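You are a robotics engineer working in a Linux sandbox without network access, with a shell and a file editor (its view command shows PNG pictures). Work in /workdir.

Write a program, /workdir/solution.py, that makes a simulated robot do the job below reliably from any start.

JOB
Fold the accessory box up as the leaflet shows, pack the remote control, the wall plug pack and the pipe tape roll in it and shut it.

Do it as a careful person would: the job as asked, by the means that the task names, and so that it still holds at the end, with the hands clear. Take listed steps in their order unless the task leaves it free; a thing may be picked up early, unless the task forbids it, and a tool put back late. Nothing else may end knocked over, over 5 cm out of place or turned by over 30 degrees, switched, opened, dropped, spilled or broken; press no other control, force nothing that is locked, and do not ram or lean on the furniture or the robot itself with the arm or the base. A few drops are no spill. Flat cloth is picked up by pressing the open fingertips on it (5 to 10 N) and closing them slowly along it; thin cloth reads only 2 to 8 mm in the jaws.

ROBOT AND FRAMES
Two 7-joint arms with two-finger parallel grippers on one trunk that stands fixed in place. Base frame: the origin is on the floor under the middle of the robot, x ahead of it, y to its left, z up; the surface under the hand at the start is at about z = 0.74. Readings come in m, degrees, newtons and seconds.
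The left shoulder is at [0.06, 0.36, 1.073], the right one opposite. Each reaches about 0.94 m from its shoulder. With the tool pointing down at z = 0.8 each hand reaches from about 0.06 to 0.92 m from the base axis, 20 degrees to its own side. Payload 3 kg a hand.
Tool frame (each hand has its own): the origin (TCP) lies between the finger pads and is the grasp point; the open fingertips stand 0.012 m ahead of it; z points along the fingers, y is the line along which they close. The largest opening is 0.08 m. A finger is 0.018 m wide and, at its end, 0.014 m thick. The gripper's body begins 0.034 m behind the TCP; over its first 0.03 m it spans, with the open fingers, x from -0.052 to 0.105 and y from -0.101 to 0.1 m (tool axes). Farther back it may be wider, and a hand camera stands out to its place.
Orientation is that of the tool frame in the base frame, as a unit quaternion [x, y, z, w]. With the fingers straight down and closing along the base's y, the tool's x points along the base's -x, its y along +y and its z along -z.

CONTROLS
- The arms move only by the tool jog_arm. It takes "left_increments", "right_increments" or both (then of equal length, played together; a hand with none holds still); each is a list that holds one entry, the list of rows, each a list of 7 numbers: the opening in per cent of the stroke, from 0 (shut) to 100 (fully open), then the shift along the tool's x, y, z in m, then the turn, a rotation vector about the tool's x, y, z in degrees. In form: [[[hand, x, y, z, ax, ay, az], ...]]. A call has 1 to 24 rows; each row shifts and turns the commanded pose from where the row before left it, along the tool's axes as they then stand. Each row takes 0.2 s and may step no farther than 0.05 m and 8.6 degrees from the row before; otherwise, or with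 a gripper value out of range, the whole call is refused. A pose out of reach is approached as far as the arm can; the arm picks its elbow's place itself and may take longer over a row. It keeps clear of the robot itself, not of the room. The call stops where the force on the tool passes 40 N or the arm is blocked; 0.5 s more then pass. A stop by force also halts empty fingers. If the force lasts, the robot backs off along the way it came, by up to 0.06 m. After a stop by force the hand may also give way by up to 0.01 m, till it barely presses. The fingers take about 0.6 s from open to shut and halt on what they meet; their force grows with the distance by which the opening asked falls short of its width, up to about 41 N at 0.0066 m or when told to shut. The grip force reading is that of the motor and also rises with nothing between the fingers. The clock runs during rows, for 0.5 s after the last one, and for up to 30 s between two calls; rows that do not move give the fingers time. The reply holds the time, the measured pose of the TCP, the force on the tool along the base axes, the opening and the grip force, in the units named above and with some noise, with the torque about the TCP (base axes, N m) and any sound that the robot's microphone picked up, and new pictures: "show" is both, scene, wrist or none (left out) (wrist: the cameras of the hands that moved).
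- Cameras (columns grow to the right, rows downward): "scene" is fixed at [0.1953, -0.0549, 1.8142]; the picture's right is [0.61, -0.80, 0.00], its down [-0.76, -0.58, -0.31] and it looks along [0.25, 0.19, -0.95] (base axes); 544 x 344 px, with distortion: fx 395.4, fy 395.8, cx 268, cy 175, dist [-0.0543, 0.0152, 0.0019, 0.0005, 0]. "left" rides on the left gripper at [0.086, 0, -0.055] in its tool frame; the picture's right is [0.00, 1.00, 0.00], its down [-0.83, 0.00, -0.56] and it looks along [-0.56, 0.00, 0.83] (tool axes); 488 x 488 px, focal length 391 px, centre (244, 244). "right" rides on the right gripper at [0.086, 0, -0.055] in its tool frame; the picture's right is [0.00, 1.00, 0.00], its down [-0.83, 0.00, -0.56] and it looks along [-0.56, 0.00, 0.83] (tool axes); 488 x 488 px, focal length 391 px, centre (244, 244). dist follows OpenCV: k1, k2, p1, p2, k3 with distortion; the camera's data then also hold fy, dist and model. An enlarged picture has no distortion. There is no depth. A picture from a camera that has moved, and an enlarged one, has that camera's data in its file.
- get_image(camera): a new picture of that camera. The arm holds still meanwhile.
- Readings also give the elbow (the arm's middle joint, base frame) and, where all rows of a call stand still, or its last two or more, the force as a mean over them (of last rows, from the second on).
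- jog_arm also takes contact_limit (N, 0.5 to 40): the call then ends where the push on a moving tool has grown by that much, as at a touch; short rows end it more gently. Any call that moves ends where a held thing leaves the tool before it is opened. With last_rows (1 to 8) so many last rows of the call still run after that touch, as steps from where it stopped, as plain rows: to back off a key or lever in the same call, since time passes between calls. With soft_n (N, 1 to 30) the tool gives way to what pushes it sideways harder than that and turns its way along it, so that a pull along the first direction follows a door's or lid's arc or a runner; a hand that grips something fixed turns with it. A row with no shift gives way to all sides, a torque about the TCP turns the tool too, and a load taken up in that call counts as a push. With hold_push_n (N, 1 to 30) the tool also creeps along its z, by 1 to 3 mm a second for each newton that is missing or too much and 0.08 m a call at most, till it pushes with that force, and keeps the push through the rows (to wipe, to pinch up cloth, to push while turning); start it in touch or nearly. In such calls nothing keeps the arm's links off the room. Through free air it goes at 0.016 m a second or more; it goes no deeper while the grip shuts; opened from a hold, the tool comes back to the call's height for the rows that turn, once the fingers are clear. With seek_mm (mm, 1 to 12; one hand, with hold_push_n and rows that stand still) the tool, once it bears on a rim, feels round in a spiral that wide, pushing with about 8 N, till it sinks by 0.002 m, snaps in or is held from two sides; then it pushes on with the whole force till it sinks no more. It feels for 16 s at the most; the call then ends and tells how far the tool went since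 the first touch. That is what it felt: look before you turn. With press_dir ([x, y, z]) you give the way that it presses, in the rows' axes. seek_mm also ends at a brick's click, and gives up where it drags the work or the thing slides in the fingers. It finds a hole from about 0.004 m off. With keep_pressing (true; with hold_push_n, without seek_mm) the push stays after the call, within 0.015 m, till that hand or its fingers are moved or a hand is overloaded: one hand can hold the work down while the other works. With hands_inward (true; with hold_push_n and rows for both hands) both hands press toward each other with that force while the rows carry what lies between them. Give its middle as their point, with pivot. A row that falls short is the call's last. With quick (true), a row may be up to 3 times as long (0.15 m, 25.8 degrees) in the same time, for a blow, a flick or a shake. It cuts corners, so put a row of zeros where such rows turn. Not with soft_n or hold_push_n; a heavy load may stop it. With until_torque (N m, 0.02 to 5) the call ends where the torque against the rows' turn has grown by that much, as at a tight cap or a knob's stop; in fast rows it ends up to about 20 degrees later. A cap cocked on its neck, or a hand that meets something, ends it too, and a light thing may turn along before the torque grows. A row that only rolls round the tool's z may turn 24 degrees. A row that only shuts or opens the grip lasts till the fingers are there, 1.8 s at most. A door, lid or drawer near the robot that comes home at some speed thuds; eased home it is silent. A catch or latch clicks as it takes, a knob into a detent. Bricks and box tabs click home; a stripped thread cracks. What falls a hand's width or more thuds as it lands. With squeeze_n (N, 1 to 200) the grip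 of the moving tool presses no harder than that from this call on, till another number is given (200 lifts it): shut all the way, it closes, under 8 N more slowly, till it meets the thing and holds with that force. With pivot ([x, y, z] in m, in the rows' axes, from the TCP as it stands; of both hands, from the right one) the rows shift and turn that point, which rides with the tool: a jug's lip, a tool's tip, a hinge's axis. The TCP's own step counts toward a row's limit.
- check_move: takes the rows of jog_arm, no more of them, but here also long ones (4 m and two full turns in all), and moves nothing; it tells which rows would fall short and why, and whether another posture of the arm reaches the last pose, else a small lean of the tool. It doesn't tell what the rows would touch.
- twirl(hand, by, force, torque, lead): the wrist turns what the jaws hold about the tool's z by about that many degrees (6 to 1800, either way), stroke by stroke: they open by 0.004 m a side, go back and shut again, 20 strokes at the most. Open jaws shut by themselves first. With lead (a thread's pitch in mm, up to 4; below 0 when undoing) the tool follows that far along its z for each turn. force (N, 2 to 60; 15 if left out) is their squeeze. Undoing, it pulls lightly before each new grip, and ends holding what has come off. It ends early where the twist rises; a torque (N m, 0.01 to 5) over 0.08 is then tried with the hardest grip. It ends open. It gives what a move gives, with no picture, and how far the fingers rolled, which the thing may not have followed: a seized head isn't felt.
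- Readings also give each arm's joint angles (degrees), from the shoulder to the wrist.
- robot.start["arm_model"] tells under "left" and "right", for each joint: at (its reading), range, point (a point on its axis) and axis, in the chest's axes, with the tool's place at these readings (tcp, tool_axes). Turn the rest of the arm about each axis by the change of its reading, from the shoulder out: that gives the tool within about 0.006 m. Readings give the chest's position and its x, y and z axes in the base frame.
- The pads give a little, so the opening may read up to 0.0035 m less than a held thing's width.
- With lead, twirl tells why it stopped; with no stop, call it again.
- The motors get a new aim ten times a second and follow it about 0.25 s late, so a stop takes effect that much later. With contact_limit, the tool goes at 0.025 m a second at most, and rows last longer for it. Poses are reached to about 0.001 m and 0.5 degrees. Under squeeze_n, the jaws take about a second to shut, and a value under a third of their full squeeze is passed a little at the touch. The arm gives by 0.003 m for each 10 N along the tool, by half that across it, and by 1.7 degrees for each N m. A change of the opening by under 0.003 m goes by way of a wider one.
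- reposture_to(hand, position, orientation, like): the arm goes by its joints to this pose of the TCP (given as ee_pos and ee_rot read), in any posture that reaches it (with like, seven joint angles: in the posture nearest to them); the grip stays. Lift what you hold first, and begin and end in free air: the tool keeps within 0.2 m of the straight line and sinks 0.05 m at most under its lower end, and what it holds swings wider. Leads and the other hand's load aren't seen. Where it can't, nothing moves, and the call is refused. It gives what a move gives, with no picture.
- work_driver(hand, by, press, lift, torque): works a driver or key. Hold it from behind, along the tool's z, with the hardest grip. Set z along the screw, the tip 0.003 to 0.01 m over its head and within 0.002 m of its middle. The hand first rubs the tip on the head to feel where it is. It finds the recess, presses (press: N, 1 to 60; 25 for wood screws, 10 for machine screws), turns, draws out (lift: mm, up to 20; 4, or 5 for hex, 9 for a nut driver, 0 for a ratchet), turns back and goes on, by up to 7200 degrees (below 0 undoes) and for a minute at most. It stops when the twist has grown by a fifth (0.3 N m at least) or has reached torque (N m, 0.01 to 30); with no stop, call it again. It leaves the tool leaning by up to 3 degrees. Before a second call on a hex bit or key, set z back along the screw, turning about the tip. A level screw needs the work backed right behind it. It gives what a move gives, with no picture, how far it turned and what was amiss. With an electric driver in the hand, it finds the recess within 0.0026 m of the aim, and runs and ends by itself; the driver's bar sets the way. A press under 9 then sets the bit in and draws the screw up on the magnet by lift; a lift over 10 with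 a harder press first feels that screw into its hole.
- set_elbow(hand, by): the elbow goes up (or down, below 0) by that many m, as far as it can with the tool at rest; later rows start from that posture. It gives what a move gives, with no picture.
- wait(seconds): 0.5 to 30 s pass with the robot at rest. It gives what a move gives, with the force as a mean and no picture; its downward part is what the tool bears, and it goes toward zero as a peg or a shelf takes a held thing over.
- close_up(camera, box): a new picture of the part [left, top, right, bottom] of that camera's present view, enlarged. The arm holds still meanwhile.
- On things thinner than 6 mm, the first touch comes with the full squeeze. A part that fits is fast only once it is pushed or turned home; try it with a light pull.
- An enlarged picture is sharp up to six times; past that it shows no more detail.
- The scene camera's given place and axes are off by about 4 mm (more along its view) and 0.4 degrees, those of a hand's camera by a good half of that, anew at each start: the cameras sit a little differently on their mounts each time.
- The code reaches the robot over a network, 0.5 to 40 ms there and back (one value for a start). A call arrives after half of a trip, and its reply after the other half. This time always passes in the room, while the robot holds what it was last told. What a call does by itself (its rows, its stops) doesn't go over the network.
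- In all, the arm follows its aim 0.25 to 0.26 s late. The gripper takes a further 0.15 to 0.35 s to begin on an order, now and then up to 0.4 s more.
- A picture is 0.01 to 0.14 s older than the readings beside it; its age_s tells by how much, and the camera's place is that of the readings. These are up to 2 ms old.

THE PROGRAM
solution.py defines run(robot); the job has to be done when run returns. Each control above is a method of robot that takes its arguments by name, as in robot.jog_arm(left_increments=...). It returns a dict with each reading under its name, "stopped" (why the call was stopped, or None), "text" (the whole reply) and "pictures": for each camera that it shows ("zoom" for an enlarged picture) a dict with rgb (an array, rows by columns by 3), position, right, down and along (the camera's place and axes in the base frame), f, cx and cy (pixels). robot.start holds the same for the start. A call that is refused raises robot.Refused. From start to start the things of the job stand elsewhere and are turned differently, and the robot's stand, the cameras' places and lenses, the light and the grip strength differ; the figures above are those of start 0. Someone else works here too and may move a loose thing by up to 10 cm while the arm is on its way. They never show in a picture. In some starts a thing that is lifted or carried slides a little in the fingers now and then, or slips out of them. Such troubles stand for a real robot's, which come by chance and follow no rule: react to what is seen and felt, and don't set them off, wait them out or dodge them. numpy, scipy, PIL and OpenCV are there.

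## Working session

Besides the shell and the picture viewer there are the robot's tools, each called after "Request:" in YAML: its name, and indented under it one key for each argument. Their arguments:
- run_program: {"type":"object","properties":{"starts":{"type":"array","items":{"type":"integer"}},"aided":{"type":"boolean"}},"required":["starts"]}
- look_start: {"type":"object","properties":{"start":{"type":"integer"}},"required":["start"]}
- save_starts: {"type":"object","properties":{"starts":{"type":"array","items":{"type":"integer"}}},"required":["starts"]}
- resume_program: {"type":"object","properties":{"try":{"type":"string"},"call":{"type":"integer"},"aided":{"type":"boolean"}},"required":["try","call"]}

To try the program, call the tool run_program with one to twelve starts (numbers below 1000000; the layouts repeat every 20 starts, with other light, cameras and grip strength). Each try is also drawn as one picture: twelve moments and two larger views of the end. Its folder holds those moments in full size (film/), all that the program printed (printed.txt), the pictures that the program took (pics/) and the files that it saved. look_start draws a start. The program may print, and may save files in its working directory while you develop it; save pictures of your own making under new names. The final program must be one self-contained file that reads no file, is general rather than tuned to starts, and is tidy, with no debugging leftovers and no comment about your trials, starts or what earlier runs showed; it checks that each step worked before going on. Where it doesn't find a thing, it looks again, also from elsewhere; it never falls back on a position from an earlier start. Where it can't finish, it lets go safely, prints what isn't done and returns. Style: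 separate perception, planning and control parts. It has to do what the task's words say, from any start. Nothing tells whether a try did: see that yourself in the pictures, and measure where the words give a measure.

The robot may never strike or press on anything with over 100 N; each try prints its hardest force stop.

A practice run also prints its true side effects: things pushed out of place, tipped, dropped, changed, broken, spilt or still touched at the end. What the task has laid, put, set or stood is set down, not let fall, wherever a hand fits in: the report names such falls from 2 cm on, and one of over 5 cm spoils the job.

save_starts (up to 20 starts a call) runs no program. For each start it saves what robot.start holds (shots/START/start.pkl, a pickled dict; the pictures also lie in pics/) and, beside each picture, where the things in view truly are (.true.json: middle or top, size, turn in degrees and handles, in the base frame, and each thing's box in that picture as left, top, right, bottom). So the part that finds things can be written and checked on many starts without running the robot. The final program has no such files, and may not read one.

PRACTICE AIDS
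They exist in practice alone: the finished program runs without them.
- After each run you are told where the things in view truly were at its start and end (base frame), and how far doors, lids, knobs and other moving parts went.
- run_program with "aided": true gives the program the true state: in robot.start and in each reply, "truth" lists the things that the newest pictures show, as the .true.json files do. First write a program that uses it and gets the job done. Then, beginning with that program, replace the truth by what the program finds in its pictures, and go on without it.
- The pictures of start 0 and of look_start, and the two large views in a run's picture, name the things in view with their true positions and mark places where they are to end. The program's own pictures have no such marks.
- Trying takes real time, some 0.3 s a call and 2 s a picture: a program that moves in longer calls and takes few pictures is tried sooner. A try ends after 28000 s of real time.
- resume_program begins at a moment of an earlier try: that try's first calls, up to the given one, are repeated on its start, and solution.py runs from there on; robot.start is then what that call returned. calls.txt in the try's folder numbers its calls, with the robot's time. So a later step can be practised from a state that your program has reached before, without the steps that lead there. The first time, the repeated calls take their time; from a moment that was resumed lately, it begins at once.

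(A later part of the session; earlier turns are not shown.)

Request:
run_program:
  starts: [0,2,3,4,5,7,10,16]
  aided: true

```text
start 0: the program ran to its end; ended at 354 s after 184 calls; force stops 1, the hardest at 40 N; side effects: kit box front is still touched; kit box right side is still touched; kit box right inner is still touched; picture: runs/041_start0/film.png
truly, at the start (base frame, m): accessory box middle [0.394, 0.073, 0.741], turned -88.0 degrees; remote control middle [0.367, 0.462, 0.749], turned 127.0 degrees; accessory box inside top [0.398, 0.074, 0.743], turned -88.0 degrees; wall plug pack middle [0.417, -0.291, 0.751], turned 64.0 degrees; pipe tape roll middle [0.547, -0.165, 0.752], turned 112.0 degrees; accessory box right lid wing middle [0.584, -0.034, 0.741], turned to 0.0 degrees (shut 90.0, open 0.0); accessory box right back ear middle [0.49, -0.05, 0.741], turned to 0.0 degrees (shut 90.0, open 0.0); accessory box right inner wall middle [0.402, -0.131, 0.741], turned to 0.0 degrees (shut 90.0, open 0.0); accessory box left lid wing middle [0.574, 0.196, 0.741], turned to 0.0 degrees (shut 90.0, open 0.0); accessory box right wall top middle [0.4, -0.096, 0.741], turned to 0.0 degrees (shut 90.0, open 0.0); accessory box left back ear middle [0.48, 0.204, 0.741], turned to 0.0 degrees (shut 90.0, open 0.0); accessory box right outer wall middle [0.399, -0.061, 0.741], turned to 0.0 degrees (shut 90.0, open 0.0); accessory box left inner wall middle [0.385, 0.277, 0.741], turned to 0.0 degrees (shut 90.0, open 0.0); accessory box left wall top middle [0.387, 0.243, 0.741], turned to 0.0 degrees (shut 90.0, open 0.0); accessory box lid middle [0.578, 0.081, 0.741], turned to -0.0 degrees (shut 90.0, open 0.0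); accessory box left outer wall middle [0.388, 0.208, 0.741], turned to 0.0 degrees (shut 90.0, open 0.0)
truly, at the end (base frame, m): accessory box middle [0.463, -0.001, 0.742], turned -89.0 degrees; remote control middle [0.367, 0.462, 0.749], turned 127.0 degrees; wall plug pack middle [0.49, -0.4, 0.751], turned 64.0 degrees; pipe tape roll middle [0.651, -0.4, 0.752], turned 112.0 degrees; accessory box right inner wall middle [0.464, -0.098, 0.775], turned to 104.1 degrees (shut 90.0, open 0.0); accessory box right outer wall middle [0.464, -0.104, 0.773], turned to 89.8 degrees (shut 90.0, open 0.0); accessory box right wall top middle [0.464, -0.101, 0.805], turned to 76.2 degrees (shut 90.0, open 0.0); accessory box right front ear middle [0.429, -0.101, 0.773], turned to 89.6 degrees (shut 90.0, open 0.0); accessory box left outer wall middle [0.462, 0.103, 0.773], turned to 89.6 degrees (shut 90.0, open 0.0); accessory box left wall top middle [0.462, 0.099, 0.805], turned to 79.4 degrees (shut 90.0, open 0.0); accessory box front wall middle [0.4, -0.002, 0.773], turned to 88.6 degrees (shut 90.0, open 0.0); accessory box back wall middle [0.527, 0.0, 0.773], turned to 85.3 degrees (shut 90.0, open 0.0); accessory box lid middle [0.534, 0.0, 0.864], turned to 0.3 degrees (shut 90.0, open 0.0); accessory box left lid wing middle [0.532, 0.115, 0.865], turned to 1.4 degrees (shut 90.0, open 0.0); accessory box tuck flap middle [0.541, 0.0, 0.952], turned to 0.2 degrees (shut 90.0, open 0.0); leaflet middle [0.844, 0.1, 0.873], turned -90.0 degrees
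truly, parts that move: accessory box right lid wing turns from 90 (shut) to 0 (open) degrees: 0 at the start, 0 to 0.3 on the way, 0.2 at the end; accessory box right back ear turns from 90 (shut) to 0 (open) degrees: 0 at the start, -2.4 to 159.3 on the way, 89.6 at the end; accessory box right inner wall turns from 90 (shut) to 0 (open) degrees: 0 at the start, 0 to 104.1 on the way, 104.1 at the end; accessory box left lid wing turns from 90 (shut) to 0 (open) degrees: 0 at the start, 0 to 2.9 on the way, 1.4 at the end; accessory box right wall top turns from 90 (shut) to 0 (open) degrees: 0 at the start, 0 to 76.2 on the way, 76.2 at the end; accessory box left back ear turns from 90 (shut) to 0 (open) degrees: 0 at the start, 0 to 158.9 on the way, 89.5 at the end; accessory box right outer wall turns from 90 (shut) to 0 (open) degrees: 0 at the start, -3.1 to 90.5 on the way, 89.8 at the end; accessory box left inner wall turns from 90 (shut) to 0 (open) degrees: 0 at the start, 0 to 110.4 on the way, 99.8 at the end
!!! ENDED 183 Stopped('stopped in row 5 (left hand): the force on the tool passed its limit at 40 N (the readings are from after the stop); the  ['run:1211', 'fold_side_wall:988', 'press_tabs_home:1031', 'insist:599', 'move:593', '_check:679']

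start 2: the program ran to its end; ended at 599 s after 311 calls; force stops 0; side effects: none; picture: runs/041_start2/film.png
truly, at the start (base frame, m): accessory box middle [0.386, 0.0, 0.741], turned -62.0 degrees; remote control middle [0.53, 0.352, 0.749], turned -32.0 degrees; accessory box inside top [0.39, 0.002, 0.743], turned -62.0 degrees; wall plug pack middle [0.491, -0.41, 0.751], turned -62.0 degrees; pipe tape roll middle [0.603, -0.213, 0.752], turned -113.0 degrees; accessory box right inner wall middle [0.482, -0.181, 0.741], turned to 0.0 degrees (shut 90.0, open 0.0); accessory box right wall top middle [0.466, -0.15, 0.741], turned to 0.0 degrees (shut 90.0, open 0.0); accessory box left lid wing middle [0.496, 0.189, 0.741], turned to 0.0 degrees (shut 90.0, open 0.0); accessory box right outer wall middle [0.449, -0.119, 0.741], turned to 0.0 degrees (shut 90.0, open 0.0); accessory box tuck flap middle [0.627, 0.127, 0.741], turned to -0.0 degrees (shut 90.0, open 0.0); accessory box right front ear middle [0.365, -0.156, 0.741], turned to -0.0 degrees (shut 90.0, open 0.0); accessory box lid middle [0.549, 0.086, 0.741], turned to -0.0 degrees (shut 90.0, open 0.0); accessory box right back ear middle [0.527, -0.07, 0.741], turned to 0.0 degrees (shut 90.0, open 0.0); accessory box left back ear middle [0.408, 0.155, 0.741], turned to 0.0 degrees (shut 90.0, open 0.0); leaflet middle [0.793, 0.022, 0.873], turned -93.0 degrees; accessory box back wall middle [0.469, 0.043, 0.741], turned to -0.0 degrees (shut 90.0, open 0.0)
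truly, at the end (base frame, m): accessory box right wall top middle [0.458, -0.106, 0.805], turned to 79.9 degrees (shut 90.0, open 0.0); accessory box left wall top middle [0.474, 0.094, 0.805], turned to 79.9 degrees (shut 90.0, open 0.0); accessory box right lid wing middle [0.463, -0.096, 0.779], turned to 95.0 degrees (shut 90.0, open 0.0); accessory box right outer wall middle [0.458, -0.109, 0.773], turned to 89.6 degrees (shut 90.0, open 0.0); accessory box right inner wall middle [0.458, -0.102, 0.775], turned to 99.3 degrees (shut 90.0, open 0.0); accessory box left outer wall middle [0.474, 0.097, 0.773], turned to 89.6 degrees (shut 90.0, open 0.0); accessory box left lid wing middle [0.477, 0.082, 0.779], turned to 97.4 degrees (shut 90.0, open 0.0); accessory box left front ear middle [0.436, 0.097, 0.775], turned to 89.7 degrees (shut 90.0, open 0.0); accessory box left inner wall middle [0.473, 0.09, 0.775], turned to 99.3 degrees (shut 90.0, open 0.0); accessory box right front ear middle [0.421, -0.103, 0.775], turned to 89.7 degrees (shut 90.0, open 0.0); accessory box lid middle [0.47, -0.006, 0.802], turned to 94.9 degrees (shut 90.0, open 0.0); accessory box back wall middle [0.529, -0.011, 0.773], turned to 87.3 degrees (shut 90.0, open 0.0); accessory box tuck flap middle [0.409, -0.001, 0.772], turned to 84.1 degrees (shut 90.0, open 0.0); accessory box front wall middle [0.401, -0.001, 0.773], turned to 83.6 degrees (shut 90.0, open 0.0); leaflet middle [0.793, 0.022, 0.873], turned -93.0 degrees
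truly, parts that move: accessory box right inner wall turns from 90 (shut) to 0 (open) degrees: 0 at the start, 0 to 108.8 on the way, 99.3 at the end; accessory box right wall top turns from 90 (shut) to 0 (open) degrees: 0 at the start, 0 to 79.9 on the way, 79.9 at the end; accessory box left lid wing turns from 90 (shut) to 0 (open) degrees: 0 at the start, -0.1 to 172 on the way, 97.4 at the end; accessory box right outer wall turns from 90 (shut) to 0 (open) degrees: 0 at the start, -2.8 to 90.5 on the way, 89.6 at the end; accessory box tuck flap turns from 90 (shut) to 0 (open) degrees: -0 at the start, -1.4 to 108.8 on the way, 84.1 at the end; accessory box right front ear turns from 90 (shut) to 0 (open) degrees: -0 at the start, -0 to 162.5 on the way, 89.7 at the end; accessory box lid turns from 90 (shut) to 0 (open) degrees: -0 at the start, -91.2 to 94.9 on the way, 94.9 at the end; accessory box right back ear turns from 90 (shut) to 0 (open) degrees: 0 at the start, -4 to 160.4 on the way, 89.5 at the end
!!! ENDED 310 KeyError('accessory box') ['run:1301', 'run:1219', 'shut_lid:1195', 'look:793', 'fit_box:172', 'dev_box:152']

start 3: the program ran to its end; ended at 277 s after 136 calls; force stops 1, the hardest at 40 N; side effects: kit box front is still touched; kit box right side is still touched; kit box right inner is still touched; kit box right roll is still touched; picture: runs/041_start3/film.png
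truly, at the start (base frame, m): accessory box middle [0.47, 0.021, 0.741], turned -90.0 degrees; remote control middle [0.48, 0.391, 0.749], turned -99.0 degrees; accessory box inside top [0.474, 0.021, 0.743], turned -90.0 degrees; wall plug pack middle [0.726, -0.282, 0.751], turned -122.0 degrees; pipe tape roll middle [0.503, -0.321, 0.752], turned 91.0 degrees; accessory box left wall top middle [0.469, 0.191, 0.741], turned to 0.0 degrees (shut 90.0, open 0.0); accessory box left outer wall middle [0.469, 0.156, 0.741], turned to 0.0 degrees (shut 90.0, open 0.0); accessory box left inner wall middle [0.469, 0.225, 0.741], turned to 0.0 degrees (shut 90.0, open 0.0); accessory box left back ear middle [0.561, 0.149, 0.741], turned to 0.0 degrees (shut 90.0, open 0.0); accessory box left front ear middle [0.377, 0.148, 0.741], turned to -0.0 degrees (shut 90.0, open 0.0); accessory box right inner wall middle [0.471, -0.183, 0.741], turned to 0.0 degrees (shut 90.0, open 0.0); accessory box right wall top middle [0.471, -0.149, 0.741], turned to 0.0 degrees (shut 90.0, open 0.0); accessory box right outer wall middle [0.471, -0.114, 0.741], turned to 0.0 degrees (shut 90.0, open 0.0); accessory box right back ear middle [0.563, -0.106, 0.741], turned to 0.0 degrees (shut 90.0, open 0.0); accessory box left lid wing middle [0.655, 0.138, 0.741], turned to 0.0 degrees (shut 90.0, open 0.0); accessory box back wall middle [0.563, 0.021, 0.741], turned to -0.0 degrees (shut 90.0, open 0.0)
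truly, at the end (base frame, m): accessory box middle [0.46, -0.002, 0.742], turned -90.0 degrees; remote control middle [0.48, 0.391, 0.749], turned -99.0 degrees; wall plug pack middle [0.726, -0.282, 0.751], turned -122.0 degrees; accessory box right outer wall middle [0.46, -0.105, 0.773], turned to 90.3 degrees (shut 90.0, open 0.0); accessory box right inner wall middle [0.46, -0.099, 0.777], turned to 117.5 degrees (shut 90.0, open 0.0); accessory box right wall top middle [0.46, -0.101, 0.806], turned to 62.2 degrees (shut 90.0, open 0.0); accessory box right front ear middle [0.426, -0.102, 0.772], turned to 89.9 degrees (shut 90.0, open 0.0); accessory box left front ear middle [0.426, 0.097, 0.772], turned to 93.2 degrees (shut 90.0, open 0.0); accessory box front wall middle [0.398, -0.002, 0.773], turned to 89.1 degrees (shut 90.0, open 0.0); accessory box left outer wall middle [0.46, 0.133, 0.742], turned to 0.3 degrees (shut 90.0, open 0.0); accessory box left back ear middle [0.498, 0.098, 0.775], turned to 90.6 degrees (shut 90.0, open 0.0); accessory box back wall middle [0.526, -0.002, 0.773], turned to 82.7 degrees (shut 90.0, open 0.0); accessory box left wall top middle [0.46, 0.168, 0.742], turned to -0.0 degrees (shut 90.0, open 0.0); accessory box lid middle [0.528, -0.002, 0.864], turned to 8.9 degrees (shut 90.0, open 0.0); accessory box left inner wall middle [0.46, 0.203, 0.742], turned to -0.0 degrees (shut 90.0, open 0.0); accessory box left lid wing middle [0.528, 0.114, 0.865], turned to 0.2 degrees (shut 90.0, open 0.0)
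truly, parts that move: accessory box left wall top turns from 90 (shut) to 0 (open) degrees: 0 at the start, 0 to 0 on the way, -0 at the end; accessory box left outer wall turns from 90 (shut) to 0 (open) degrees: 0 at the start, -2.6 to 0.5 on the way, 0.3 at the end; accessory box left inner wall turns from 90 (shut) to 0 (open) degrees: 0 at the start, 0 to 0 on the way, -0 at the end; accessory box left back ear turns from 90 (shut) to 0 (open) degrees: 0 at the start, -3.8 to 158.8 on the way, 90.6 at the end; accessory box left front ear turns from 90 (shut) to 0 (open) degrees: -0 at the start, -0 to 162.9 on the way, 93.2 at the end; accessory box right inner wall turns from 90 (shut) to 0 (open) degrees: 0 at the start, 0 to 121.6 on the way, 117.5 at the end; accessory box right wall top turns from 90 (shut) to 0 (open) degrees: 0 at the start, 0 to 64.2 on the way, 62.2 at the end; accessory box right outer wall turns from 90 (shut) to 0 (open) degrees: 0 at the start, 0 to 90.6 on the way, 90.3 at the end
!!! ENDED 135 Stopped('stopped in row 3 (right hand): the force on the tool passed its limit at 40 N (the readings are from after the stop); the ['press_tabs_home:1036', 'bear:629', 'shift:617', 'insist:599', 'move:593', '_check:679']

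start 4: the program ran to its end; ended at 26 s after 19 calls; force stops 1, the hardest at 40 N; side effects: kit plugs is still touched; picture: runs/041_start4/film.png
truly, at the start (base frame, m): accessory box middle [0.356, 0.072, 0.741], turned -93.0 degrees; remote control middle [0.491, 0.435, 0.749], turned 2.0 degrees; accessory box inside top [0.36, 0.072, 0.743], turned -93.0 degrees; wall plug pack middle [0.409, -0.247, 0.751], turned 77.0 degrees; pipe tape roll middle [0.534, -0.16, 0.752], turned -155.0 degrees; accessory box left lid wing middle [0.547, 0.177, 0.741], turned to 0.0 degrees (shut 90.0, open 0.0); accessory box right lid wing middle [0.535, -0.053, 0.741], turned to 0.0 degrees (shut 90.0, open 0.0); accessory box right back ear middle [0.441, -0.06, 0.741], turned to 0.0 degrees (shut 90.0, open 0.0); accessory box left back ear middle [0.454, 0.194, 0.741], turned to 0.0 degrees (shut 90.0, open 0.0); leaflet middle [0.845, 0.095, 0.873], turned -92.0 degrees; accessory box lid middle [0.54, 0.062, 0.741], turned to -0.0 degrees (shut 90.0, open 0.0); accessory box tuck flap middle [0.628, 0.057, 0.741], turned to -0.0 degrees (shut 90.0, open 0.0); accessory box right inner wall middle [0.345, -0.132, 0.741], turned to 0.0 degrees (shut 90.0, open 0.0); accessory box right wall top middle [0.347, -0.098, 0.741], turned to 0.0 degrees (shut 90.0, open 0.0); accessory box left inner wall middle [0.367, 0.276, 0.741], turned to 0.0 degrees (shut 90.0, open 0.0); accessory box right outer wall middle [0.349, -0.063, 0.741], turned to 0.0 degrees (shut 90.0, open 0.0)
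truly, at the end (base frame, m): accessory box middle [0.356, 0.072, 0.741], turned -93.0 degrees; remote control middle [0.491, 0.435, 0.749], turned 2.0 degrees; accessory box inside top [0.36, 0.072, 0.743], turned -93.0 degrees; wall plug pack middle [0.409, -0.249, 0.751], turned 77.0 degrees; pipe tape roll middle [0.534, -0.16, 0.752], turned -155.0 degrees; accessory box right inner wall middle [0.345, -0.132, 0.741], turned to 0.0 degrees (shut 90.0, open 0.0); accessory box right wall top middle [0.347, -0.098, 0.741], turned to 0.0 degrees (shut 90.0, open 0.0); accessory box right back ear middle [0.441, -0.06, 0.741], turned to 0.0 degrees (shut 90.0, open 0.0); accessory box right outer wall middle [0.349, -0.063, 0.741], turned to 0.0 degrees (shut 90.0, open 0.0); accessory box right lid wing middle [0.535, -0.053, 0.741], turned to 0.0 degrees (shut 90.0, open 0.0); accessory box right front ear middle [0.258, -0.05, 0.741], turned to -0.0 degrees (shut 90.0, open 0.0); accessory box back wall middle [0.449, 0.067, 0.741], turned to -0.0 degrees (shut 90.0, open 0.0); accessory box left inner wall middle [0.367, 0.276, 0.741], turned to 0.0 degrees (shut 90.0, open 0.0); accessory box left wall top middle [0.365, 0.242, 0.741], turned to 0.0 degrees (shut 90.0, open 0.0); accessory box lid middle [0.54, 0.062, 0.741], turned to -0.0 degrees (shut 90.0, open 0.0); accessory box left back ear middle [0.454, 0.194, 0.741], turned to 0.0 degrees (shut 90.0, open 0.0)
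truly, parts that move: accessory box left lid wing turns from 90 (shut) to 0 (open) degrees: 0 at the start, 0 to 0 on the way, 0 at the end; accessory box right lid wing turns from 90 (shut) to 0 (open) degrees: 0 at the start, 0 to 0 on the way, 0 at the end; accessory box right back ear turns from 90 (shut) to 0 (open) degrees: 0 at the start, 0 to 0 on the way, 0 at the end; accessory box left back ear turns from 90 (shut) to 0 (open) degrees: 0 at the start, 0 to 0 on the way, 0 at the end; accessory box lid turns from 90 (shut) to 0 (open) degrees: -0 at the start, -0 to -0 on the way, -0 at the end; accessory box tuck flap turns from 90 (shut) to 0 (open) degrees: -0 at the start, -0 to -0 on the way, -0 at the end; accessory box right inner wall turns from 90 (shut) to 0 (open) degrees: 0 at the start, 0 to 0 on the way, 0 at the end; accessory box right wall top turns from 90 (shut) to 0 (open) degrees: 0 at the start, 0 to 0 on the way, 0 at the end
!!! RETRY 16 [] Slipped('stopped in row 3 (right hand): the held thing left the tool; the commanded pose is now the measured one')
!!! ENDED 18 Stopped('stopped in row 5 (right hand): the force on the tool passed its limit at 40 N (the readings are from after the stop); the ['dev_withdraw:1294', 'withdraw:756', 'back_out:660', 'insist:599', 'move:593', '_check:679']

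start 5: the program ran to its end; ended at 69 s after 42 calls; force stops 1, the hardest at 40 N; side effects: kit box front is still touched; picture: runs/041_start5/film.png
truly, at the start (base frame, m): accessory box middle [0.447, -0.026, 0.741], turned -91.0 degrees; remote control middle [0.367, 0.353, 0.749], turned -74.0 degrees; accessory box inside top [0.451, -0.026, 0.743], turned -91.0 degrees; wall plug pack middle [0.587, -0.264, 0.751], turned 143.0 degrees; pipe tape roll middle [0.488, -0.338, 0.752], turned 22.0 degrees; accessory box right inner wall middle [0.443, -0.23, 0.741], turned to 0.0 degrees (shut 90.0, open 0.0); accessory box right wall top middle [0.444, -0.195, 0.741], turned to 0.0 degrees (shut 90.0, open 0.0); accessory box right back ear middle [0.536, -0.155, 0.741], turned to 0.0 degrees (shut 90.0, open 0.0); accessory box left back ear middle [0.541, 0.1, 0.741], turned to 0.0 degrees (shut 90.0, open 0.0); accessory box right outer wall middle [0.445, -0.161, 0.741], turned to 0.0 degrees (shut 90.0, open 0.0); accessory box left lid wing middle [0.635, 0.086, 0.741], turned to 0.0 degrees (shut 90.0, open 0.0); accessory box right lid wing middle [0.63, -0.145, 0.741], turned to 0.0 degrees (shut 90.0, open 0.0); accessory box left inner wall middle [0.451, 0.178, 0.741], turned to 0.0 degrees (shut 90.0, open 0.0); accessory box left wall top middle [0.451, 0.144, 0.741], turned to 0.0 degrees (shut 90.0, open 0.0); accessory box left outer wall middle [0.45, 0.109, 0.741], turned to 0.0 degrees (shut 90.0, open 0.0); accessory box right front ear middle [0.353, -0.151, 0.741], turned to -0.0 degrees (shut 90.0, open 0.0)
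truly, at the end (base frame, m): accessory box middle [0.449, -0.026, 0.742], turned -91.0 degrees; remote control middle [0.367, 0.353, 0.749], turned -74.0 degrees; accessory box inside top [0.453, -0.026, 0.743], turned -91.0 degrees; wall plug pack middle [0.629, -0.4, 0.751], turned 143.0 degrees; accessory box front wall middle [0.356, -0.024, 0.741], turned to 0.0 degrees (shut 90.0, open 0.0); accessory box right front ear middle [0.355, -0.152, 0.742], turned to 0.0 degrees (shut 90.0, open 0.0); accessory box right outer wall middle [0.447, -0.161, 0.742], turned to 0.0 degrees (shut 90.0, open 0.0); accessory box left back ear middle [0.543, 0.1, 0.742], turned to 0.0 degrees (shut 90.0, open 0.0); accessory box left front ear middle [0.359, 0.103, 0.742], turned to 0.0 degrees (shut 90.0, open 0.0); accessory box back wall middle [0.542, -0.027, 0.742], turned to -0.0 degrees (shut 90.0, open 0.0); accessory box left outer wall middle [0.451, 0.109, 0.742], turned to 0.0 degrees (shut 90.0, open 0.0); accessory box right wall top middle [0.446, -0.196, 0.742], turned to -0.0 degrees (shut 90.0, open 0.0); accessory box left wall top middle [0.452, 0.144, 0.742], turned to -0.0 degrees (shut 90.0, open 0.0); accessory box right inner wall middle [0.446, -0.23, 0.742], turned to -0.0 degrees (shut 90.0, open 0.0); accessory box left inner wall middle [0.452, 0.178, 0.742], turned to -0.0 degrees (shut 90.0, open 0.0); accessory box left lid wing middle [0.636, 0.087, 0.742], turned to 0.0 degrees (shut 90.0, open 0.0)
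truly, parts that move: accessory box right inner wall turns from 90 (shut) to 0 (open) degrees: 0 at the start, 0 to 0 on the way, -0 at the end; accessory box right wall top turns from 90 (shut) to 0 (open) degrees: 0 at the start, 0 to 0 on the way, -0 at the end; accessory box right back ear turns from 90 (shut) to 0 (open) degrees: 0 at the start, 0 to 0 on the way, 0 at the end; accessory box left back ear turns from 90 (shut) to 0 (open) degrees: 0 at the start, 0 to 0 on the way, 0 at the end; accessory box right outer wall turns from 90 (shut) to 0 (open) degrees: 0 at the start, 0 to 0 on the way, 0 at the end; accessory box left lid wing turns from 90 (shut) to 0 (open) degrees: 0 at the start, 0 to 0 on the way, 0 at the end; accessory box right lid wing turns from 90 (shut) to 0 (open) degrees: 0 at the start, 0 to 0 on the way, 0 at the end; accessory box left inner wall turns from 90 (shut) to 0 (open) degrees: 0 at the start, 0 to 0 on the way, -0 at the end
!!! RETRY 38 [] Failed('the left hand finds no hold on the card')
!!! ENDED 41 Stopped('stopped in row 19 (right hand): the force on the tool passed its limit at 40 N (the readings are from after the stop); th ['dev_withdraw:1294', 'withdraw:756', 'back_out:660', 'insist:599', 'move:593', '_check:679']

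start 7: the program ran to its end; ended at 691 s after 359 calls; force stops 0; side effects: none; picture: runs/041_start7/film.png
truly, at the start (base frame, m): accessory box middle [0.379, -0.05, 0.741], turned -65.0 degrees; remote control middle [0.603, 0.314, 0.749], turned -34.0 degrees; accessory box inside top [0.383, -0.049, 0.743], turned -65.0 degrees; wall plug pack middle [0.372, -0.399, 0.751], turned 35.0 degrees; pipe tape roll middle [0.331, -0.284, 0.752], turned -143.0 degrees; accessory box left lid wing middle [0.497, 0.134, 0.741], turned to 0.0 degrees (shut 90.0, open 0.0); accessory box left back ear middle [0.407, 0.104, 0.741], turned to 0.0 degrees (shut 90.0, open 0.0); accessory box lid middle [0.546, 0.029, 0.741], turned to -0.0 degrees (shut 90.0, open 0.0); accessory box back wall middle [0.464, -0.01, 0.741], turned to -0.0 degrees (shut 90.0, open 0.0); accessory box tuck flap middle [0.625, 0.067, 0.741], turned to -0.0 degrees (shut 90.0, open 0.0); accessory box right inner wall middle [0.467, -0.235, 0.741], turned to 0.0 degrees (shut 90.0, open 0.0); accessory box right wall top middle [0.452, -0.204, 0.741], turned to 0.0 degrees (shut 90.0, open 0.0); accessory box left outer wall middle [0.321, 0.072, 0.741], turned to 0.0 degrees (shut 90.0, open 0.0); accessory box left wall top middle [0.306, 0.103, 0.741], turned to 0.0 degrees (shut 90.0, open 0.0); accessory box left inner wall middle [0.292, 0.134, 0.741], turned to 0.0 degrees (shut 90.0, open 0.0); accessory box right outer wall middle [0.437, -0.172, 0.741], turned to 0.0 degrees (shut 90.0, open 0.0)
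truly, at the end (base frame, m): accessory box middle [0.469, -0.005, 0.741], turned -93.0 degrees; accessory box right wall top middle [0.464, -0.105, 0.805], turned to 80.5 degrees (shut 90.0, open 0.0); accessory box left wall top middle [0.475, 0.095, 0.805], turned to 81.9 degrees (shut 90.0, open 0.0); accessory box right lid wing middle [0.469, -0.096, 0.779], turned to 92.7 degrees (shut 90.0, open 0.0); accessory box right outer wall middle [0.464, -0.108, 0.773], turned to 89.6 degrees (shut 90.0, open 0.0); accessory box right inner wall middle [0.465, -0.101, 0.775], turned to 98.8 degrees (shut 90.0, open 0.0); accessory box left outer wall middle [0.475, 0.099, 0.773], turned to 89.6 degrees (shut 90.0, open 0.0); accessory box left lid wing middle [0.478, 0.084, 0.779], turned to 97.3 degrees (shut 90.0, open 0.0); accessory box right front ear middle [0.427, -0.103, 0.775], turned to 89.7 degrees (shut 90.0, open 0.0); accessory box left front ear middle [0.437, 0.097, 0.775], turned to 89.8 degrees (shut 90.0, open 0.0); accessory box left inner wall middle [0.474, 0.091, 0.774], turned to 97.4 degrees (shut 90.0, open 0.0); accessory box lid middle [0.473, -0.005, 0.802], turned to 94.2 degrees (shut 90.0, open 0.0); accessory box back wall middle [0.532, -0.008, 0.773], turned to 88.0 degrees (shut 90.0, open 0.0); accessory box tuck flap middle [0.412, -0.002, 0.772], turned to 84.9 degrees (shut 90.0, open 0.0); accessory box front wall middle [0.405, -0.002, 0.773], turned to 83.7 degrees (shut 90.0, open 0.0); leaflet middle [0.797, -0.036, 0.873], turned -88.0 degrees
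truly, parts that move: accessory box left lid wing turns from 90 (shut) to 0 (open) degrees: 0 at the start, 0 to 172 on the way, 97.3 at the end; accessory box left back ear turns from 90 (shut) to 0 (open) degrees: 0 at the start, 0 to 160.6 on the way, 89.5 at the end; accessory box lid turns from 90 (shut) to 0 (open) degrees: -0 at the start, -89.4 to 94.2 on the way, 94.2 at the end; accessory box back wall turns from 90 (shut) to 0 (open) degrees: -0 at the start, -0 to 139.7 on the way, 88 at the end; accessory box tuck flap turns from 90 (shut) to 0 (open) degrees: -0 at the start, -1.1 to 111.1 on the way, 84.9 at the end; accessory box right inner wall turns from 90 (shut) to 0 (open) degrees: 0 at the start, 0 to 110.3 on the way, 98.8 at the end; accessory box right wall top turns from 90 (shut) to 0 (open) degrees: 0 at the start, 0 to 80.5 on the way, 80.5 at the end; accessory box left outer wall turns from 90 (shut) to 0 (open) degrees: 0 at the start, 0 to 90.5 on the way, 89.6 at the end

start 10: the program ran to its end; ended at 595 s after 296 calls; force stops 0; side effects: none; picture: runs/041_start10/film.png
truly, at the start (base frame, m): accessory box middle [0.432, -0.058, 0.741], turned -80.0 degrees; remote control middle [0.551, 0.322, 0.749], turned -83.0 degrees; accessory box inside top [0.436, -0.058, 0.743], turned -80.0 degrees; wall plug pack middle [0.634, -0.331, 0.751], turned -69.0 degrees; pipe tape roll middle [0.486, -0.386, 0.752], turned 104.0 degrees; accessory box right inner wall middle [0.468, -0.259, 0.741], turned to 0.0 degrees (shut 90.0, open 0.0); accessory box right wall top middle [0.462, -0.226, 0.741], turned to 0.0 degrees (shut 90.0, open 0.0); accessory box right outer wall middle [0.455, -0.191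, 0.741], turned to 0.0 degrees (shut 90.0, open 0.0); accessory box right front ear middle [0.364, -0.2, 0.741], turned to -0.0 degrees (shut 90.0, open 0.0); accessory box left lid wing middle [0.594, 0.088, 0.741], turned to 0.0 degrees (shut 90.0, open 0.0); accessory box left back ear middle [0.5, 0.083, 0.741], turned to 0.0 degrees (shut 90.0, open 0.0); accessory box right back ear middle [0.544, -0.168, 0.741], turned to 0.0 degrees (shut 90.0, open 0.0); accessory box left wall top middle [0.402, 0.109, 0.741], turned to 0.0 degrees (shut 90.0, open 0.0); accessory box left inner wall middle [0.396, 0.143, 0.741], turned to 0.0 degrees (shut 90.0, open 0.0); accessory box left outer wall middle [0.408, 0.075, 0.741], turned to 0.0 degrees (shut 90.0, open 0.0); accessory box lid middle [0.613, -0.026, 0.741], turned to -0.0 degrees (shut 90.0, open 0.0)
truly, at the end (base frame, m): accessory box right wall top middle [0.464, -0.103, 0.805], turned to 82.0 degrees (shut 90.0, open 0.0); accessory box left wall top middle [0.473, 0.097, 0.805], turned to 79.1 degrees (shut 90.0, open 0.0); accessory box right outer wall middle [0.464, -0.106, 0.773], turned to 89.6 degrees (shut 90.0, open 0.0); accessory box right lid wing middle [0.469, -0.093, 0.779], turned to 95.7 degrees (shut 90.0, open 0.0); accessory box right inner wall middle [0.464, -0.099, 0.774], turned to 97.3 degrees (shut 90.0, open 0.0); accessory box left outer wall middle [0.473, 0.1, 0.773], turned to 89.6 degrees (shut 90.0, open 0.0); accessory box left lid wing middle [0.477, 0.086, 0.779], turned to 97.4 degrees (shut 90.0, open 0.0); accessory box left inner wall middle [0.473, 0.093, 0.775], turned to 100.1 degrees (shut 90.0, open 0.0); accessory box right front ear middle [0.426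, -0.101, 0.775], turned to 89.9 degrees (shut 90.0, open 0.0); accessory box left front ear middle [0.436, 0.099, 0.775], turned to 89.6 degrees (shut 90.0, open 0.0); accessory box lid middle [0.473, -0.003, 0.802], turned to 94.7 degrees (shut 90.0, open 0.0); accessory box back wall middle [0.531, -0.006, 0.773], turned to 87.5 degrees (shut 90.0, open 0.0); accessory box tuck flap middle [0.412, 0.0, 0.772], turned to 84.3 degrees (shut 90.0, open 0.0); accessory box front wall middle [0.404, 0.0, 0.773], turned to 83.7 degrees (shut 90.0, open 0.0)
truly, parts that move: accessory box right inner wall turns from 90 (shut) to 0 (open) degrees: 0 at the start, 0 to 108.4 on the way, 97.3 at the end; accessory box right wall top turns from 90 (shut) to 0 (open) degrees: 0 at the start, -0.1 to 96.2 on the way, 82 at the end; accessory box right outer wall turns from 90 (shut) to 0 (open) degrees: 0 at the start, -3.1 to 90.5 on the way, 89.6 at the end; accessory box right front ear turns from 90 (shut) to 0 (open) degrees: -0 at the start, -0 to 164.3 on the way, 89.9 at the end; accessory box left lid wing turns from 90 (shut) to 0 (open) degrees: 0 at the start, -0.1 to 172 on the way, 97.4 at the end; accessory box left back ear turns from 90 (shut) to 0 (open) degrees: 0 at the start, 0 to 159.1 on the way, 89.5 at the end; accessory box right back ear turns from 90 (shut) to 0 (open) degrees: 0 at the start, -2.3 to 158.8 on the way, 89.5 at the end; accessory box left wall top turns from 90 (shut) to 0 (open) degrees: 0 at the start, 0 to 80.2 on the way, 79.1 at the end
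!!! ENDED 295 KeyError('accessory box') ['run:1301', 'run:1219', 'shut_lid:1195', 'look:793', 'fit_box:172', 'dev_box:152']

start 16: the program ran to its end; ended at 77 s after 52 calls; force stops 1, the hardest at 40 N; side effects: kit box is still touched; picture: runs/041_start16/film.png
truly, at the start (base frame, m): accessory box middle [0.367, -0.085, 0.741], turned -119.0 degrees; remote control middle [0.588, 0.195, 0.749], turned 72.0 degrees; accessory box inside top [0.371, -0.087, 0.743], turned -119.0 degrees; wall plug pack middle [0.569, -0.401, 0.751], turned -106.0 degrees; pipe tape roll middle [0.322, -0.385, 0.752], turned 163.0 degrees; accessory box right lid wing middle [0.473, -0.277, 0.741], turned to 0.0 degrees (shut 90.0, open 0.0); accessory box left back ear middle [0.509, -0.019, 0.741], turned to 0.0 degrees (shut 90.0, open 0.0); accessory box left wall top middle [0.45, 0.063, 0.741], turned to 0.0 degrees (shut 90.0, open 0.0); accessory box left inner wall middle [0.467, 0.093, 0.741], turned to 0.0 degrees (shut 90.0, open 0.0); accessory box right back ear middle [0.385, -0.241, 0.741], turned to 0.0 degrees (shut 90.0, open 0.0); accessory box left outer wall middle [0.433, 0.032, 0.741], turned to 0.0 degrees (shut 90.0, open 0.0); accessory box left lid wing middle [0.585, -0.075, 0.741], turned to 0.0 degrees (shut 90.0, open 0.0); accessory box right inner wall middle [0.268, -0.264, 0.741], turned to 0.0 degrees (shut 90.0, open 0.0); accessory box lid middle [0.528, -0.175, 0.741], turned to -0.0 degrees (shut 90.0, open 0.0); accessory box left front ear middle [0.349, 0.07, 0.741], turned to -0.0 degrees (shut 90.0, open 0.0); accessory box back wall middle [0.449, -0.131, 0.741], turned to -0.0 degrees (shut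 90.0, open 0.0)
truly, at the end (base frame, m): accessory box middle [0.369, -0.087, 0.742], turned -119.0 degrees; remote control middle [0.578, 0.4, 0.749], turned 72.0 degrees; accessory box inside top [0.372, -0.089, 0.743], turned -119.0 degrees; wall plug pack middle [0.56, -0.401, 0.751], turned -106.0 degrees; pipe tape roll middle [0.322, -0.385, 0.752], turned 163.0 degrees; accessory box front wall middle [0.288, -0.041, 0.742], turned to -0.0 degrees (shut 90.0, open 0.0); accessory box back wall middle [0.45, -0.132, 0.741], turned to 0.0 degrees (shut 90.0, open 0.0); accessory box left front ear middle [0.351, 0.069, 0.742], turned to 0.0 degrees (shut 90.0, open 0.0); accessory box left back ear middle [0.511, -0.02, 0.742], turned to 0.0 degrees (shut 90.0, open 0.0); accessory box left outer wall middle [0.435, 0.031, 0.742], turned to 0.1 degrees (shut 90.0, open 0.0); accessory box lid middle [0.53, -0.177, 0.742], turned to 0.0 degrees (shut 90.0, open 0.0); accessory box left wall top middle [0.452, 0.062, 0.742], turned to -0.0 degrees (shut 90.0, open 0.0); accessory box right front ear middle [0.227, -0.153, 0.742], turned to 0.0 degrees (shut 90.0, open 0.0); accessory box left lid wing middle [0.587, -0.077, 0.742], turned to 0.0 degrees (shut 90.0, open 0.0); accessory box left inner wall middle [0.469, 0.091, 0.742], turned to -0.0 degrees (shut 90.0, open 0.0); accessory box tuck flap middle [0.607, -0.22, 0.742], turned to -0.0 degrees (shut 90.0, open 0.0)
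truly, parts that move: accessory box right lid wing turns from 90 (shut) to 0 (open) degrees: 0 at the start, 0 to 0 on the way, 0 at the end; accessory box left back ear turns from 90 (shut) to 0 (open) degrees: 0 at the start, 0 to 0 on the way, 0 at the end; accessory box left wall top turns from 90 (shut) to 0 (open) degrees: 0 at the start, 0 to 0 on the way, -0 at the end; accessory box left inner wall turns from 90 (shut) to 0 (open) degrees: 0 at the start, 0 to 0 on the way, -0 at the end; accessory box right back ear turns from 90 (shut) to 0 (open) degrees: 0 at the start, 0 to 0 on the way, 0 at the end; accessory box left outer wall turns from 90 (shut) to 0 (open) degrees: 0 at the start, 0 to 0.1 on the way, 0.1 at the end; accessory box left lid wing turns from 90 (shut) to 0 (open) degrees: 0 at the start, 0 to 0 on the way, 0 at the end; accessory box right inner wall turns from 90 (shut) to 0 (open) degrees: 0 at the start, 0 to 0 on the way, 0 at the end
!!! RETRY 50 [] Failed('the right hand finds no hold on the card')
!!! ENDED 51 Stopped('stopped in row 19 (left hand): the force on the tool passed its limit at 40 N (the readings are from after the stop); the ['dev_withdraw:1294', 'withdraw:756', 'back_out:660', 'insist:599', 'move:593', '_check:679']
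```

```bash
cd /workdir/runs; cat > /workdir/dev/lg.sh <<'E'
#!/bin/bash
# lg.sh run_start first last [width]
awk -v a=$2 -v b=$3 '($1+0>=a && $1+0<=b) || ($1=="!!!" && $3+0>=a && $3+0<=b)' /workdir/runs/$1/log.txt | sed 's/ q[-0-9,]*//g; s/<[a-z_]*:[0-9]*//; s/STOPPED stopped in row/STOP/; s/the force on the tool //' | cut -c1-${4:-170}
E
chmod +x /workdir/dev/lg.sh; L=/workdir/dev/lg.sh; echo 5; $L 041_start5 28 42; echo 16; $L 041_start16 42 52; echo 4; $L 041_start4 10 19
```

```text
5
 28  46.2 feel_table:8  | r [-84.1,-30.9,17.9] F[0,0,0] o0.0
 29  48.0 pry_front_wall:4  | l [46.5,-28.9,12.1] F[1,-1,0] o0.0 | r [-137.3,-30.6,4.8] F[0,0,0] o0.0
 30  48.9 pry_front_wall:5  | r [-136.0,-30.0,2.8] F[0,0,-1] o0.0
 31  50.8 pry_front_wall:6 box[2,0,1]y0 | r [-131.3,-29.9,2.1] F[0,0,0] o0.0
 32  52.3 pin:2 box[2,0,1]y1 | l [47.7,-29.3,8.5] F[-1,-1,3] o0.0
 33  53.9 pin:3  | l [47.8,-29.3,8.2] F[0,1,20] o0.0
 34  54.8 pin:3  | l [47.7,-29.4,8.1] F[4,1,24] o0.0
 35  55.5 pin:3  | l [47.6,-29.2,8.1] F[7,-2,23] o0.0
 36  56.2 pin:3  | l [47.7,-29.4,8.1] F[5,1,26] o0.0
 37  57.0 pin:3  | l [47.6,-29.2,8.1] F[9,-1,23] o0.0
 38  57.7 pin:3  | l [47.5,-29.2,8.1] F[5,-1,25] o0.0
!!! RETRY 38 [] Failed('the left hand finds no hold on the card')
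 39  63.0 withdraw:6  | l [44.5,49.9,120.9] F[1,-1,-1] o0.0
 40  63.8 withdraw:6  | l [43.5,60.5,129.2] F[0,0,1] o0.0
 41  68.1 withdraw:6 box[2,0,2]y0 | r [-85.8,-29.6,3.4] F[0,1,1] o0.0 STOP 19 (right hand): passed its limit at 40 N (the readin
!!! ENDED 41 Stopped('stopped in row 19 (right hand): passed its limit at 40 N (the readings are from after the stop); th ['dev_withdraw:1294', 'withdraw:756', 'back_out:
 42  69.0  
16
 42  62.5 pry_front_wall:5  | l [-135.8,29.8,0.9] F[1,0,-1] o0.0
 43  64.3 pry_front_wall:6 box[3,-1,2]y0 | l [-130.3,29.1,1.2] F[0,0,1] o0.0
 44  65.8 pin:2  | r [48.6,28.9,8.6] F[1,0,0] o0.0
 45  67.3 pin:3 box[3,-1,1]y0 | r [48.5,29.2,8.2] F[2,-6,24] o0.0
 46  68.3 pin:3  | r [48.5,29.2,8.2] F[7,3,23] o0.0
 47  69.0 pin:3  | r [48.4,29.2,8.2] F[5,0,27] o0.0
 48  69.8 pin:3  | r [48.4,29.2,8.2] F[9,1,23] o0.0
 49  70.5 pin:3  | r [48.4,29.1,8.2] F[6,-1,28] o0.0
 50  71.2 pin:3  | r [48.3,29.2,8.3] F[7,-1,22] o0.0
!!! RETRY 50 [] Failed('the right hand finds no hold on the card')
 51  75.6 withdraw:6 box[3,-1,2]y0 | l [-85.5,30.0,3.4] F[0,0,0] o0.0 | r [47.9,29.1,8.8] F[-1,0,1] o0.0 STOP 19 (left hand): passed its limit at 40 N (the reading
!!! ENDED 51 Stopped('stopped in row 19 (left hand): passed its limit at 40 N (the readings are from after the stop); the ['dev_withdraw:1294', 'withdraw:756', 'back_out:
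 52  76.5  
4
 10  15.0 pick_up:6  | r [69.2,-316.3,130.2] F[0,0,0] o80.2
 11  15.9 pick_up:7  | r [66.9,-317.3,69.3] F[-1,0,1] o80.2
 12  16.8 pick_up:8 
 13  17.6 pick_up:13  | l [52.0,196.7,320.1] F[0,1,0] o80.1 | r [68.2,-315.2,34.3] F[-1,0,0] o80.2
 14  19.1 pick_up:14  | l [52.3,196.8,319.8] F[0,0,0] o80.1 | r [69.9,-314.6,10.2] F[-1,1,0] o80.2
 15  21.6 pick_up:15 wpp[410,-247,751]y77 | r [69.9,-314.6,10.3] F[1,1,0] o44.3
 16  23.4 pick_up:18 wpp[409,-248,751]y77 | r [68.6,-317.6,44.6] F[0,-1,1] o0.1 STOP 3 (right hand): the held thing left the tool; the commanded pose is now the
!!! RETRY 16 [] Slipped('stopped in row 3 (right hand): the held thing left the tool; the commanded pose is now the measured one')
 17  24.1 withdraw:6 
 18  25.6 withdraw:6  | r [68.4,-316.2,22.2] F[0,0,1] o13.8 STOP 5 (right hand): passed its limit at 40 N (the reading
!!! ENDED 18 Stopped('stopped in row 5 (right hand): passed its limit at 40 N (the readings are from after the stop); the ['dev_withdraw:1294', 'withdraw:756', 'back_out:
 19  26.5  wpp[409,-249,751]y77 | r [68.2,-316.3,22.2] F[0,0,1] o0.0
```

```bash
cd /workdir/runs; L=/workdir/dev/lg.sh; sleep 1; echo 0; $L 041_start0 170 184 200; echo 3; $L 041_start3 119 136 200
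```

```text
0
170 327.5 leave_front_wall:2 box[0,0,2]y0t1 | r [-61.4,-70.7,29.4] F[0,0,0] o35.3
171 329.1 leave_front_wall:3 box[1,0,2]y0t1 | r [-100.0,-170.7,129.5] F[1,0,0] o35.3
172 331.0 raise_side_flap:5 box[0,0,2]y0t1 | r [-47.0,-269.8,130.0] F[-1,0,0] o35.3
173 333.9 raise_side_flap:6 box[14,-1,42]y0t41 l=0 | l [-15.1,70.6,102.7] F[-1,0,4] o2.5 | r [-47.7,-256.6,30.8] F[1,1,0] o0.0
174 334.8 raise_side_flap:7  | r [-47.2,-232.2,27.7] F[0,1,0] o0.0
175 337.3 raise_side_flap:8 box[3,1,2]y2t1 riw=5 row=11 | l [-61.5,70.7,29.8] F[1,1,1] o2.5
176 338.4 raise_side_flap:9 box[3,1,1]y2 row=12 | l [-61.4,70.8,29.5] F[-3,4,16] o2.5
177 343.5 raise_side_flap:18 box[3,1,1]y1 riw=6 row=74 | l [-61.0,70.5,29.4] F[1,2,14] o2.5 | r [0.4,-137.6,99.6] F[0,0,2] o0.0
178 344.8 roll_inner_wall:3 box[2,0,1]y1 riw=5 row=76 | l [-61.1,70.5,29.3] F[0,2,16] o2.5 | r [-0.5,-163.8,97.0] F[-1,-2,0] o56.1
179 346.9 roll_inner_wall:4 box[2,0,2]y1 rbe=92 riw=11 row=90 | l [-61.1,70.5,29.3] F[0,1,15] o2.5 | r [0.3,-95.0,76.1] F[0,-2,2] o56.1
180 348.5 roll_inner_wall:5 box[2,0,1]y1 rbe=91 riw=16 | l [-61.2,70.5,29.3] F[-1,2,16] o2.5 | r [0.9,-82.8,49.5] F[0,-2,4] o56.5
181 350.4 roll_inner_wall:6 bw=85 rbe=90 rfe=92 riw=57 | l [-61.2,70.7,29.3] F[-2,4,15] o2.5 | r [-0.2,-91.1,27.8] F[-1,2,2] o30.9
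182 351.3 roll_inner_wall:7 rbe=89 rfe=90 riw=66 row=89 | l [-60.8,69.9,29.2] F[0,2,14] o2.5 | r [-0.7,-95.0,27.3] F[-2,2,1] o22.3
183 352.7 press_tabs_home:5 box[3,-1,2]y1 lwt=79 rbe=90 riw=104 row=90 | l [-60.3,69.7,29.1] F[2,0,1] o2.5 | r [0.4,-101.0,28.9] F[-2,-1,2] o9.1 STOP 5 (left hand): passed its limit at 40 N (the readi
!!! ENDED 183 Stopped('stopped in row 5 (left hand): passed its limit at 40 N (the readings are from after the stop); the  ['run:1211', 'fold_side_wall:988', 'press_tabs_home:1031', 'insist:599', 'mov
184 353.6  rwt=76
3
119 245.6 raise_side_flap:16 bw=81 fw=89 | r [136.1,-188.9,128.6] F[0,0,0] o0.0
120 247.9 raise_side_flap:17 box[0,-1,2]y0 bw=79 fw=90 row=22 | l [-61.7,68.0,26.3] F[-1,-1,4] o2.7 | r [-49.5,-230.9,27.5] F[0,0,0] o0.0
121 253.0 raise_side_flap:18 box[1,0,2]y1 bw=78 fw=89 riw=6 row=76 rwt=6 | r [-0.8,-135.9,99.3] F[-2,0,1] o0.0
122 254.3 roll_inner_wall:3 box[0,0,2]y0 fw=90 riw=4 row=77 rwt=5 | r [-0.1,-163.5,97.0] F[0,-1,1] o56.0
123 256.4 roll_inner_wall:4 box[1,0,2]y1 fw=89 rbe=95 rfe=97 riw=12 row=91 rwt=56 | l [-61.9,68.5,26.3] F[-3,1,7] o2.7 | r [0.9,-94.6,76.1] F[1,-1,1] o56.0
124 257.9 roll_inner_wall:5 box[1,0,1]y1 bw=79 rbe=98 riw=40 rwt=64 | r [-0.6,-80.7,50.3] F[2,-1,2] o56.4
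125 260.3 roll_inner_wall:6 box[1,-1,2]y1 bw=80 rbe=90 rfe=94 riw=95 row=89 rwt=55 rw=1 | l [-62.0,67.8,26.5] F[0,2,1] o2.7 | r [1.0,-90.1,28.1] F[1,-1,1] o31.4 STOP 7 (right hand): the held thing lef
126 261.0 roll_inner_wall:6 box[0,-1,2]y0 rbe=89 riw=96 | r [0.7,-90.4,27.3] F[0,1,2] o31.3
127 263.1 roll_inner_wall:7 box[1,0,2]y0 bw=81 rfe=90 riw=110 rwt=52 | l [-61.7,68.5,26.8] F[0,-1,2] o2.7 | r [0.9,-94.5,27.7] F[0,2,2] o21.9 STOP 2 (right hand): the held thing left the tool; the com
128 263.8 roll_inner_wall:7 box[0,0,2]y0 rwt=54 | r [-0.1,-95.7,26.9] F[-1,3,3] o21.9
129 266.2 press_tabs_home:5 bw=82 rbe=90 riw=122 row=90 rwt=58 | r [-0.3,-100.4,25.5] F[1,4,2] o8.9
130 267.3 press_tabs_home:6 riw=121
131 269.4 press_tabs_home:7 riw=120 rwt=59 | l [-61.8,68.6,26.5] F[2,-3,-1] o2.4 | r [0.1,-100.0,25.3] F[-7,-3,24] o8.9
132 270.6 press_tabs_home:10  | r [0.2,-100.0,25.3] F[3,2,18] o8.9
133 271.7 press_tabs_home:10 rwt=60 | r [0.2,-100.0,25.2] F[-1,1,21] o8.9
134 274.4 press_tabs_home:12  | r [0.7,-99.8,25.1] F[-1,2,21] o8.9
135 275.9 press_tabs_home:10 bw=83 riw=118 rwt=62 | l [-62.0,69.4,26.4] F[0,-1,-1] o2.6 | r [-0.3,-99.4,22.6] F[0,2,0] o9.2 STOP 3 (right hand): passed its limit at 40 N (the reading
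!!! ENDED 135 Stopped('stopped in row 3 (right hand): passed its limit at 40 N (the readings are from after the stop); the ['press_tabs_home:1036', 'bear:629', 'shift:617', 'insist:599', 'move:593', '
136 276.8  
```

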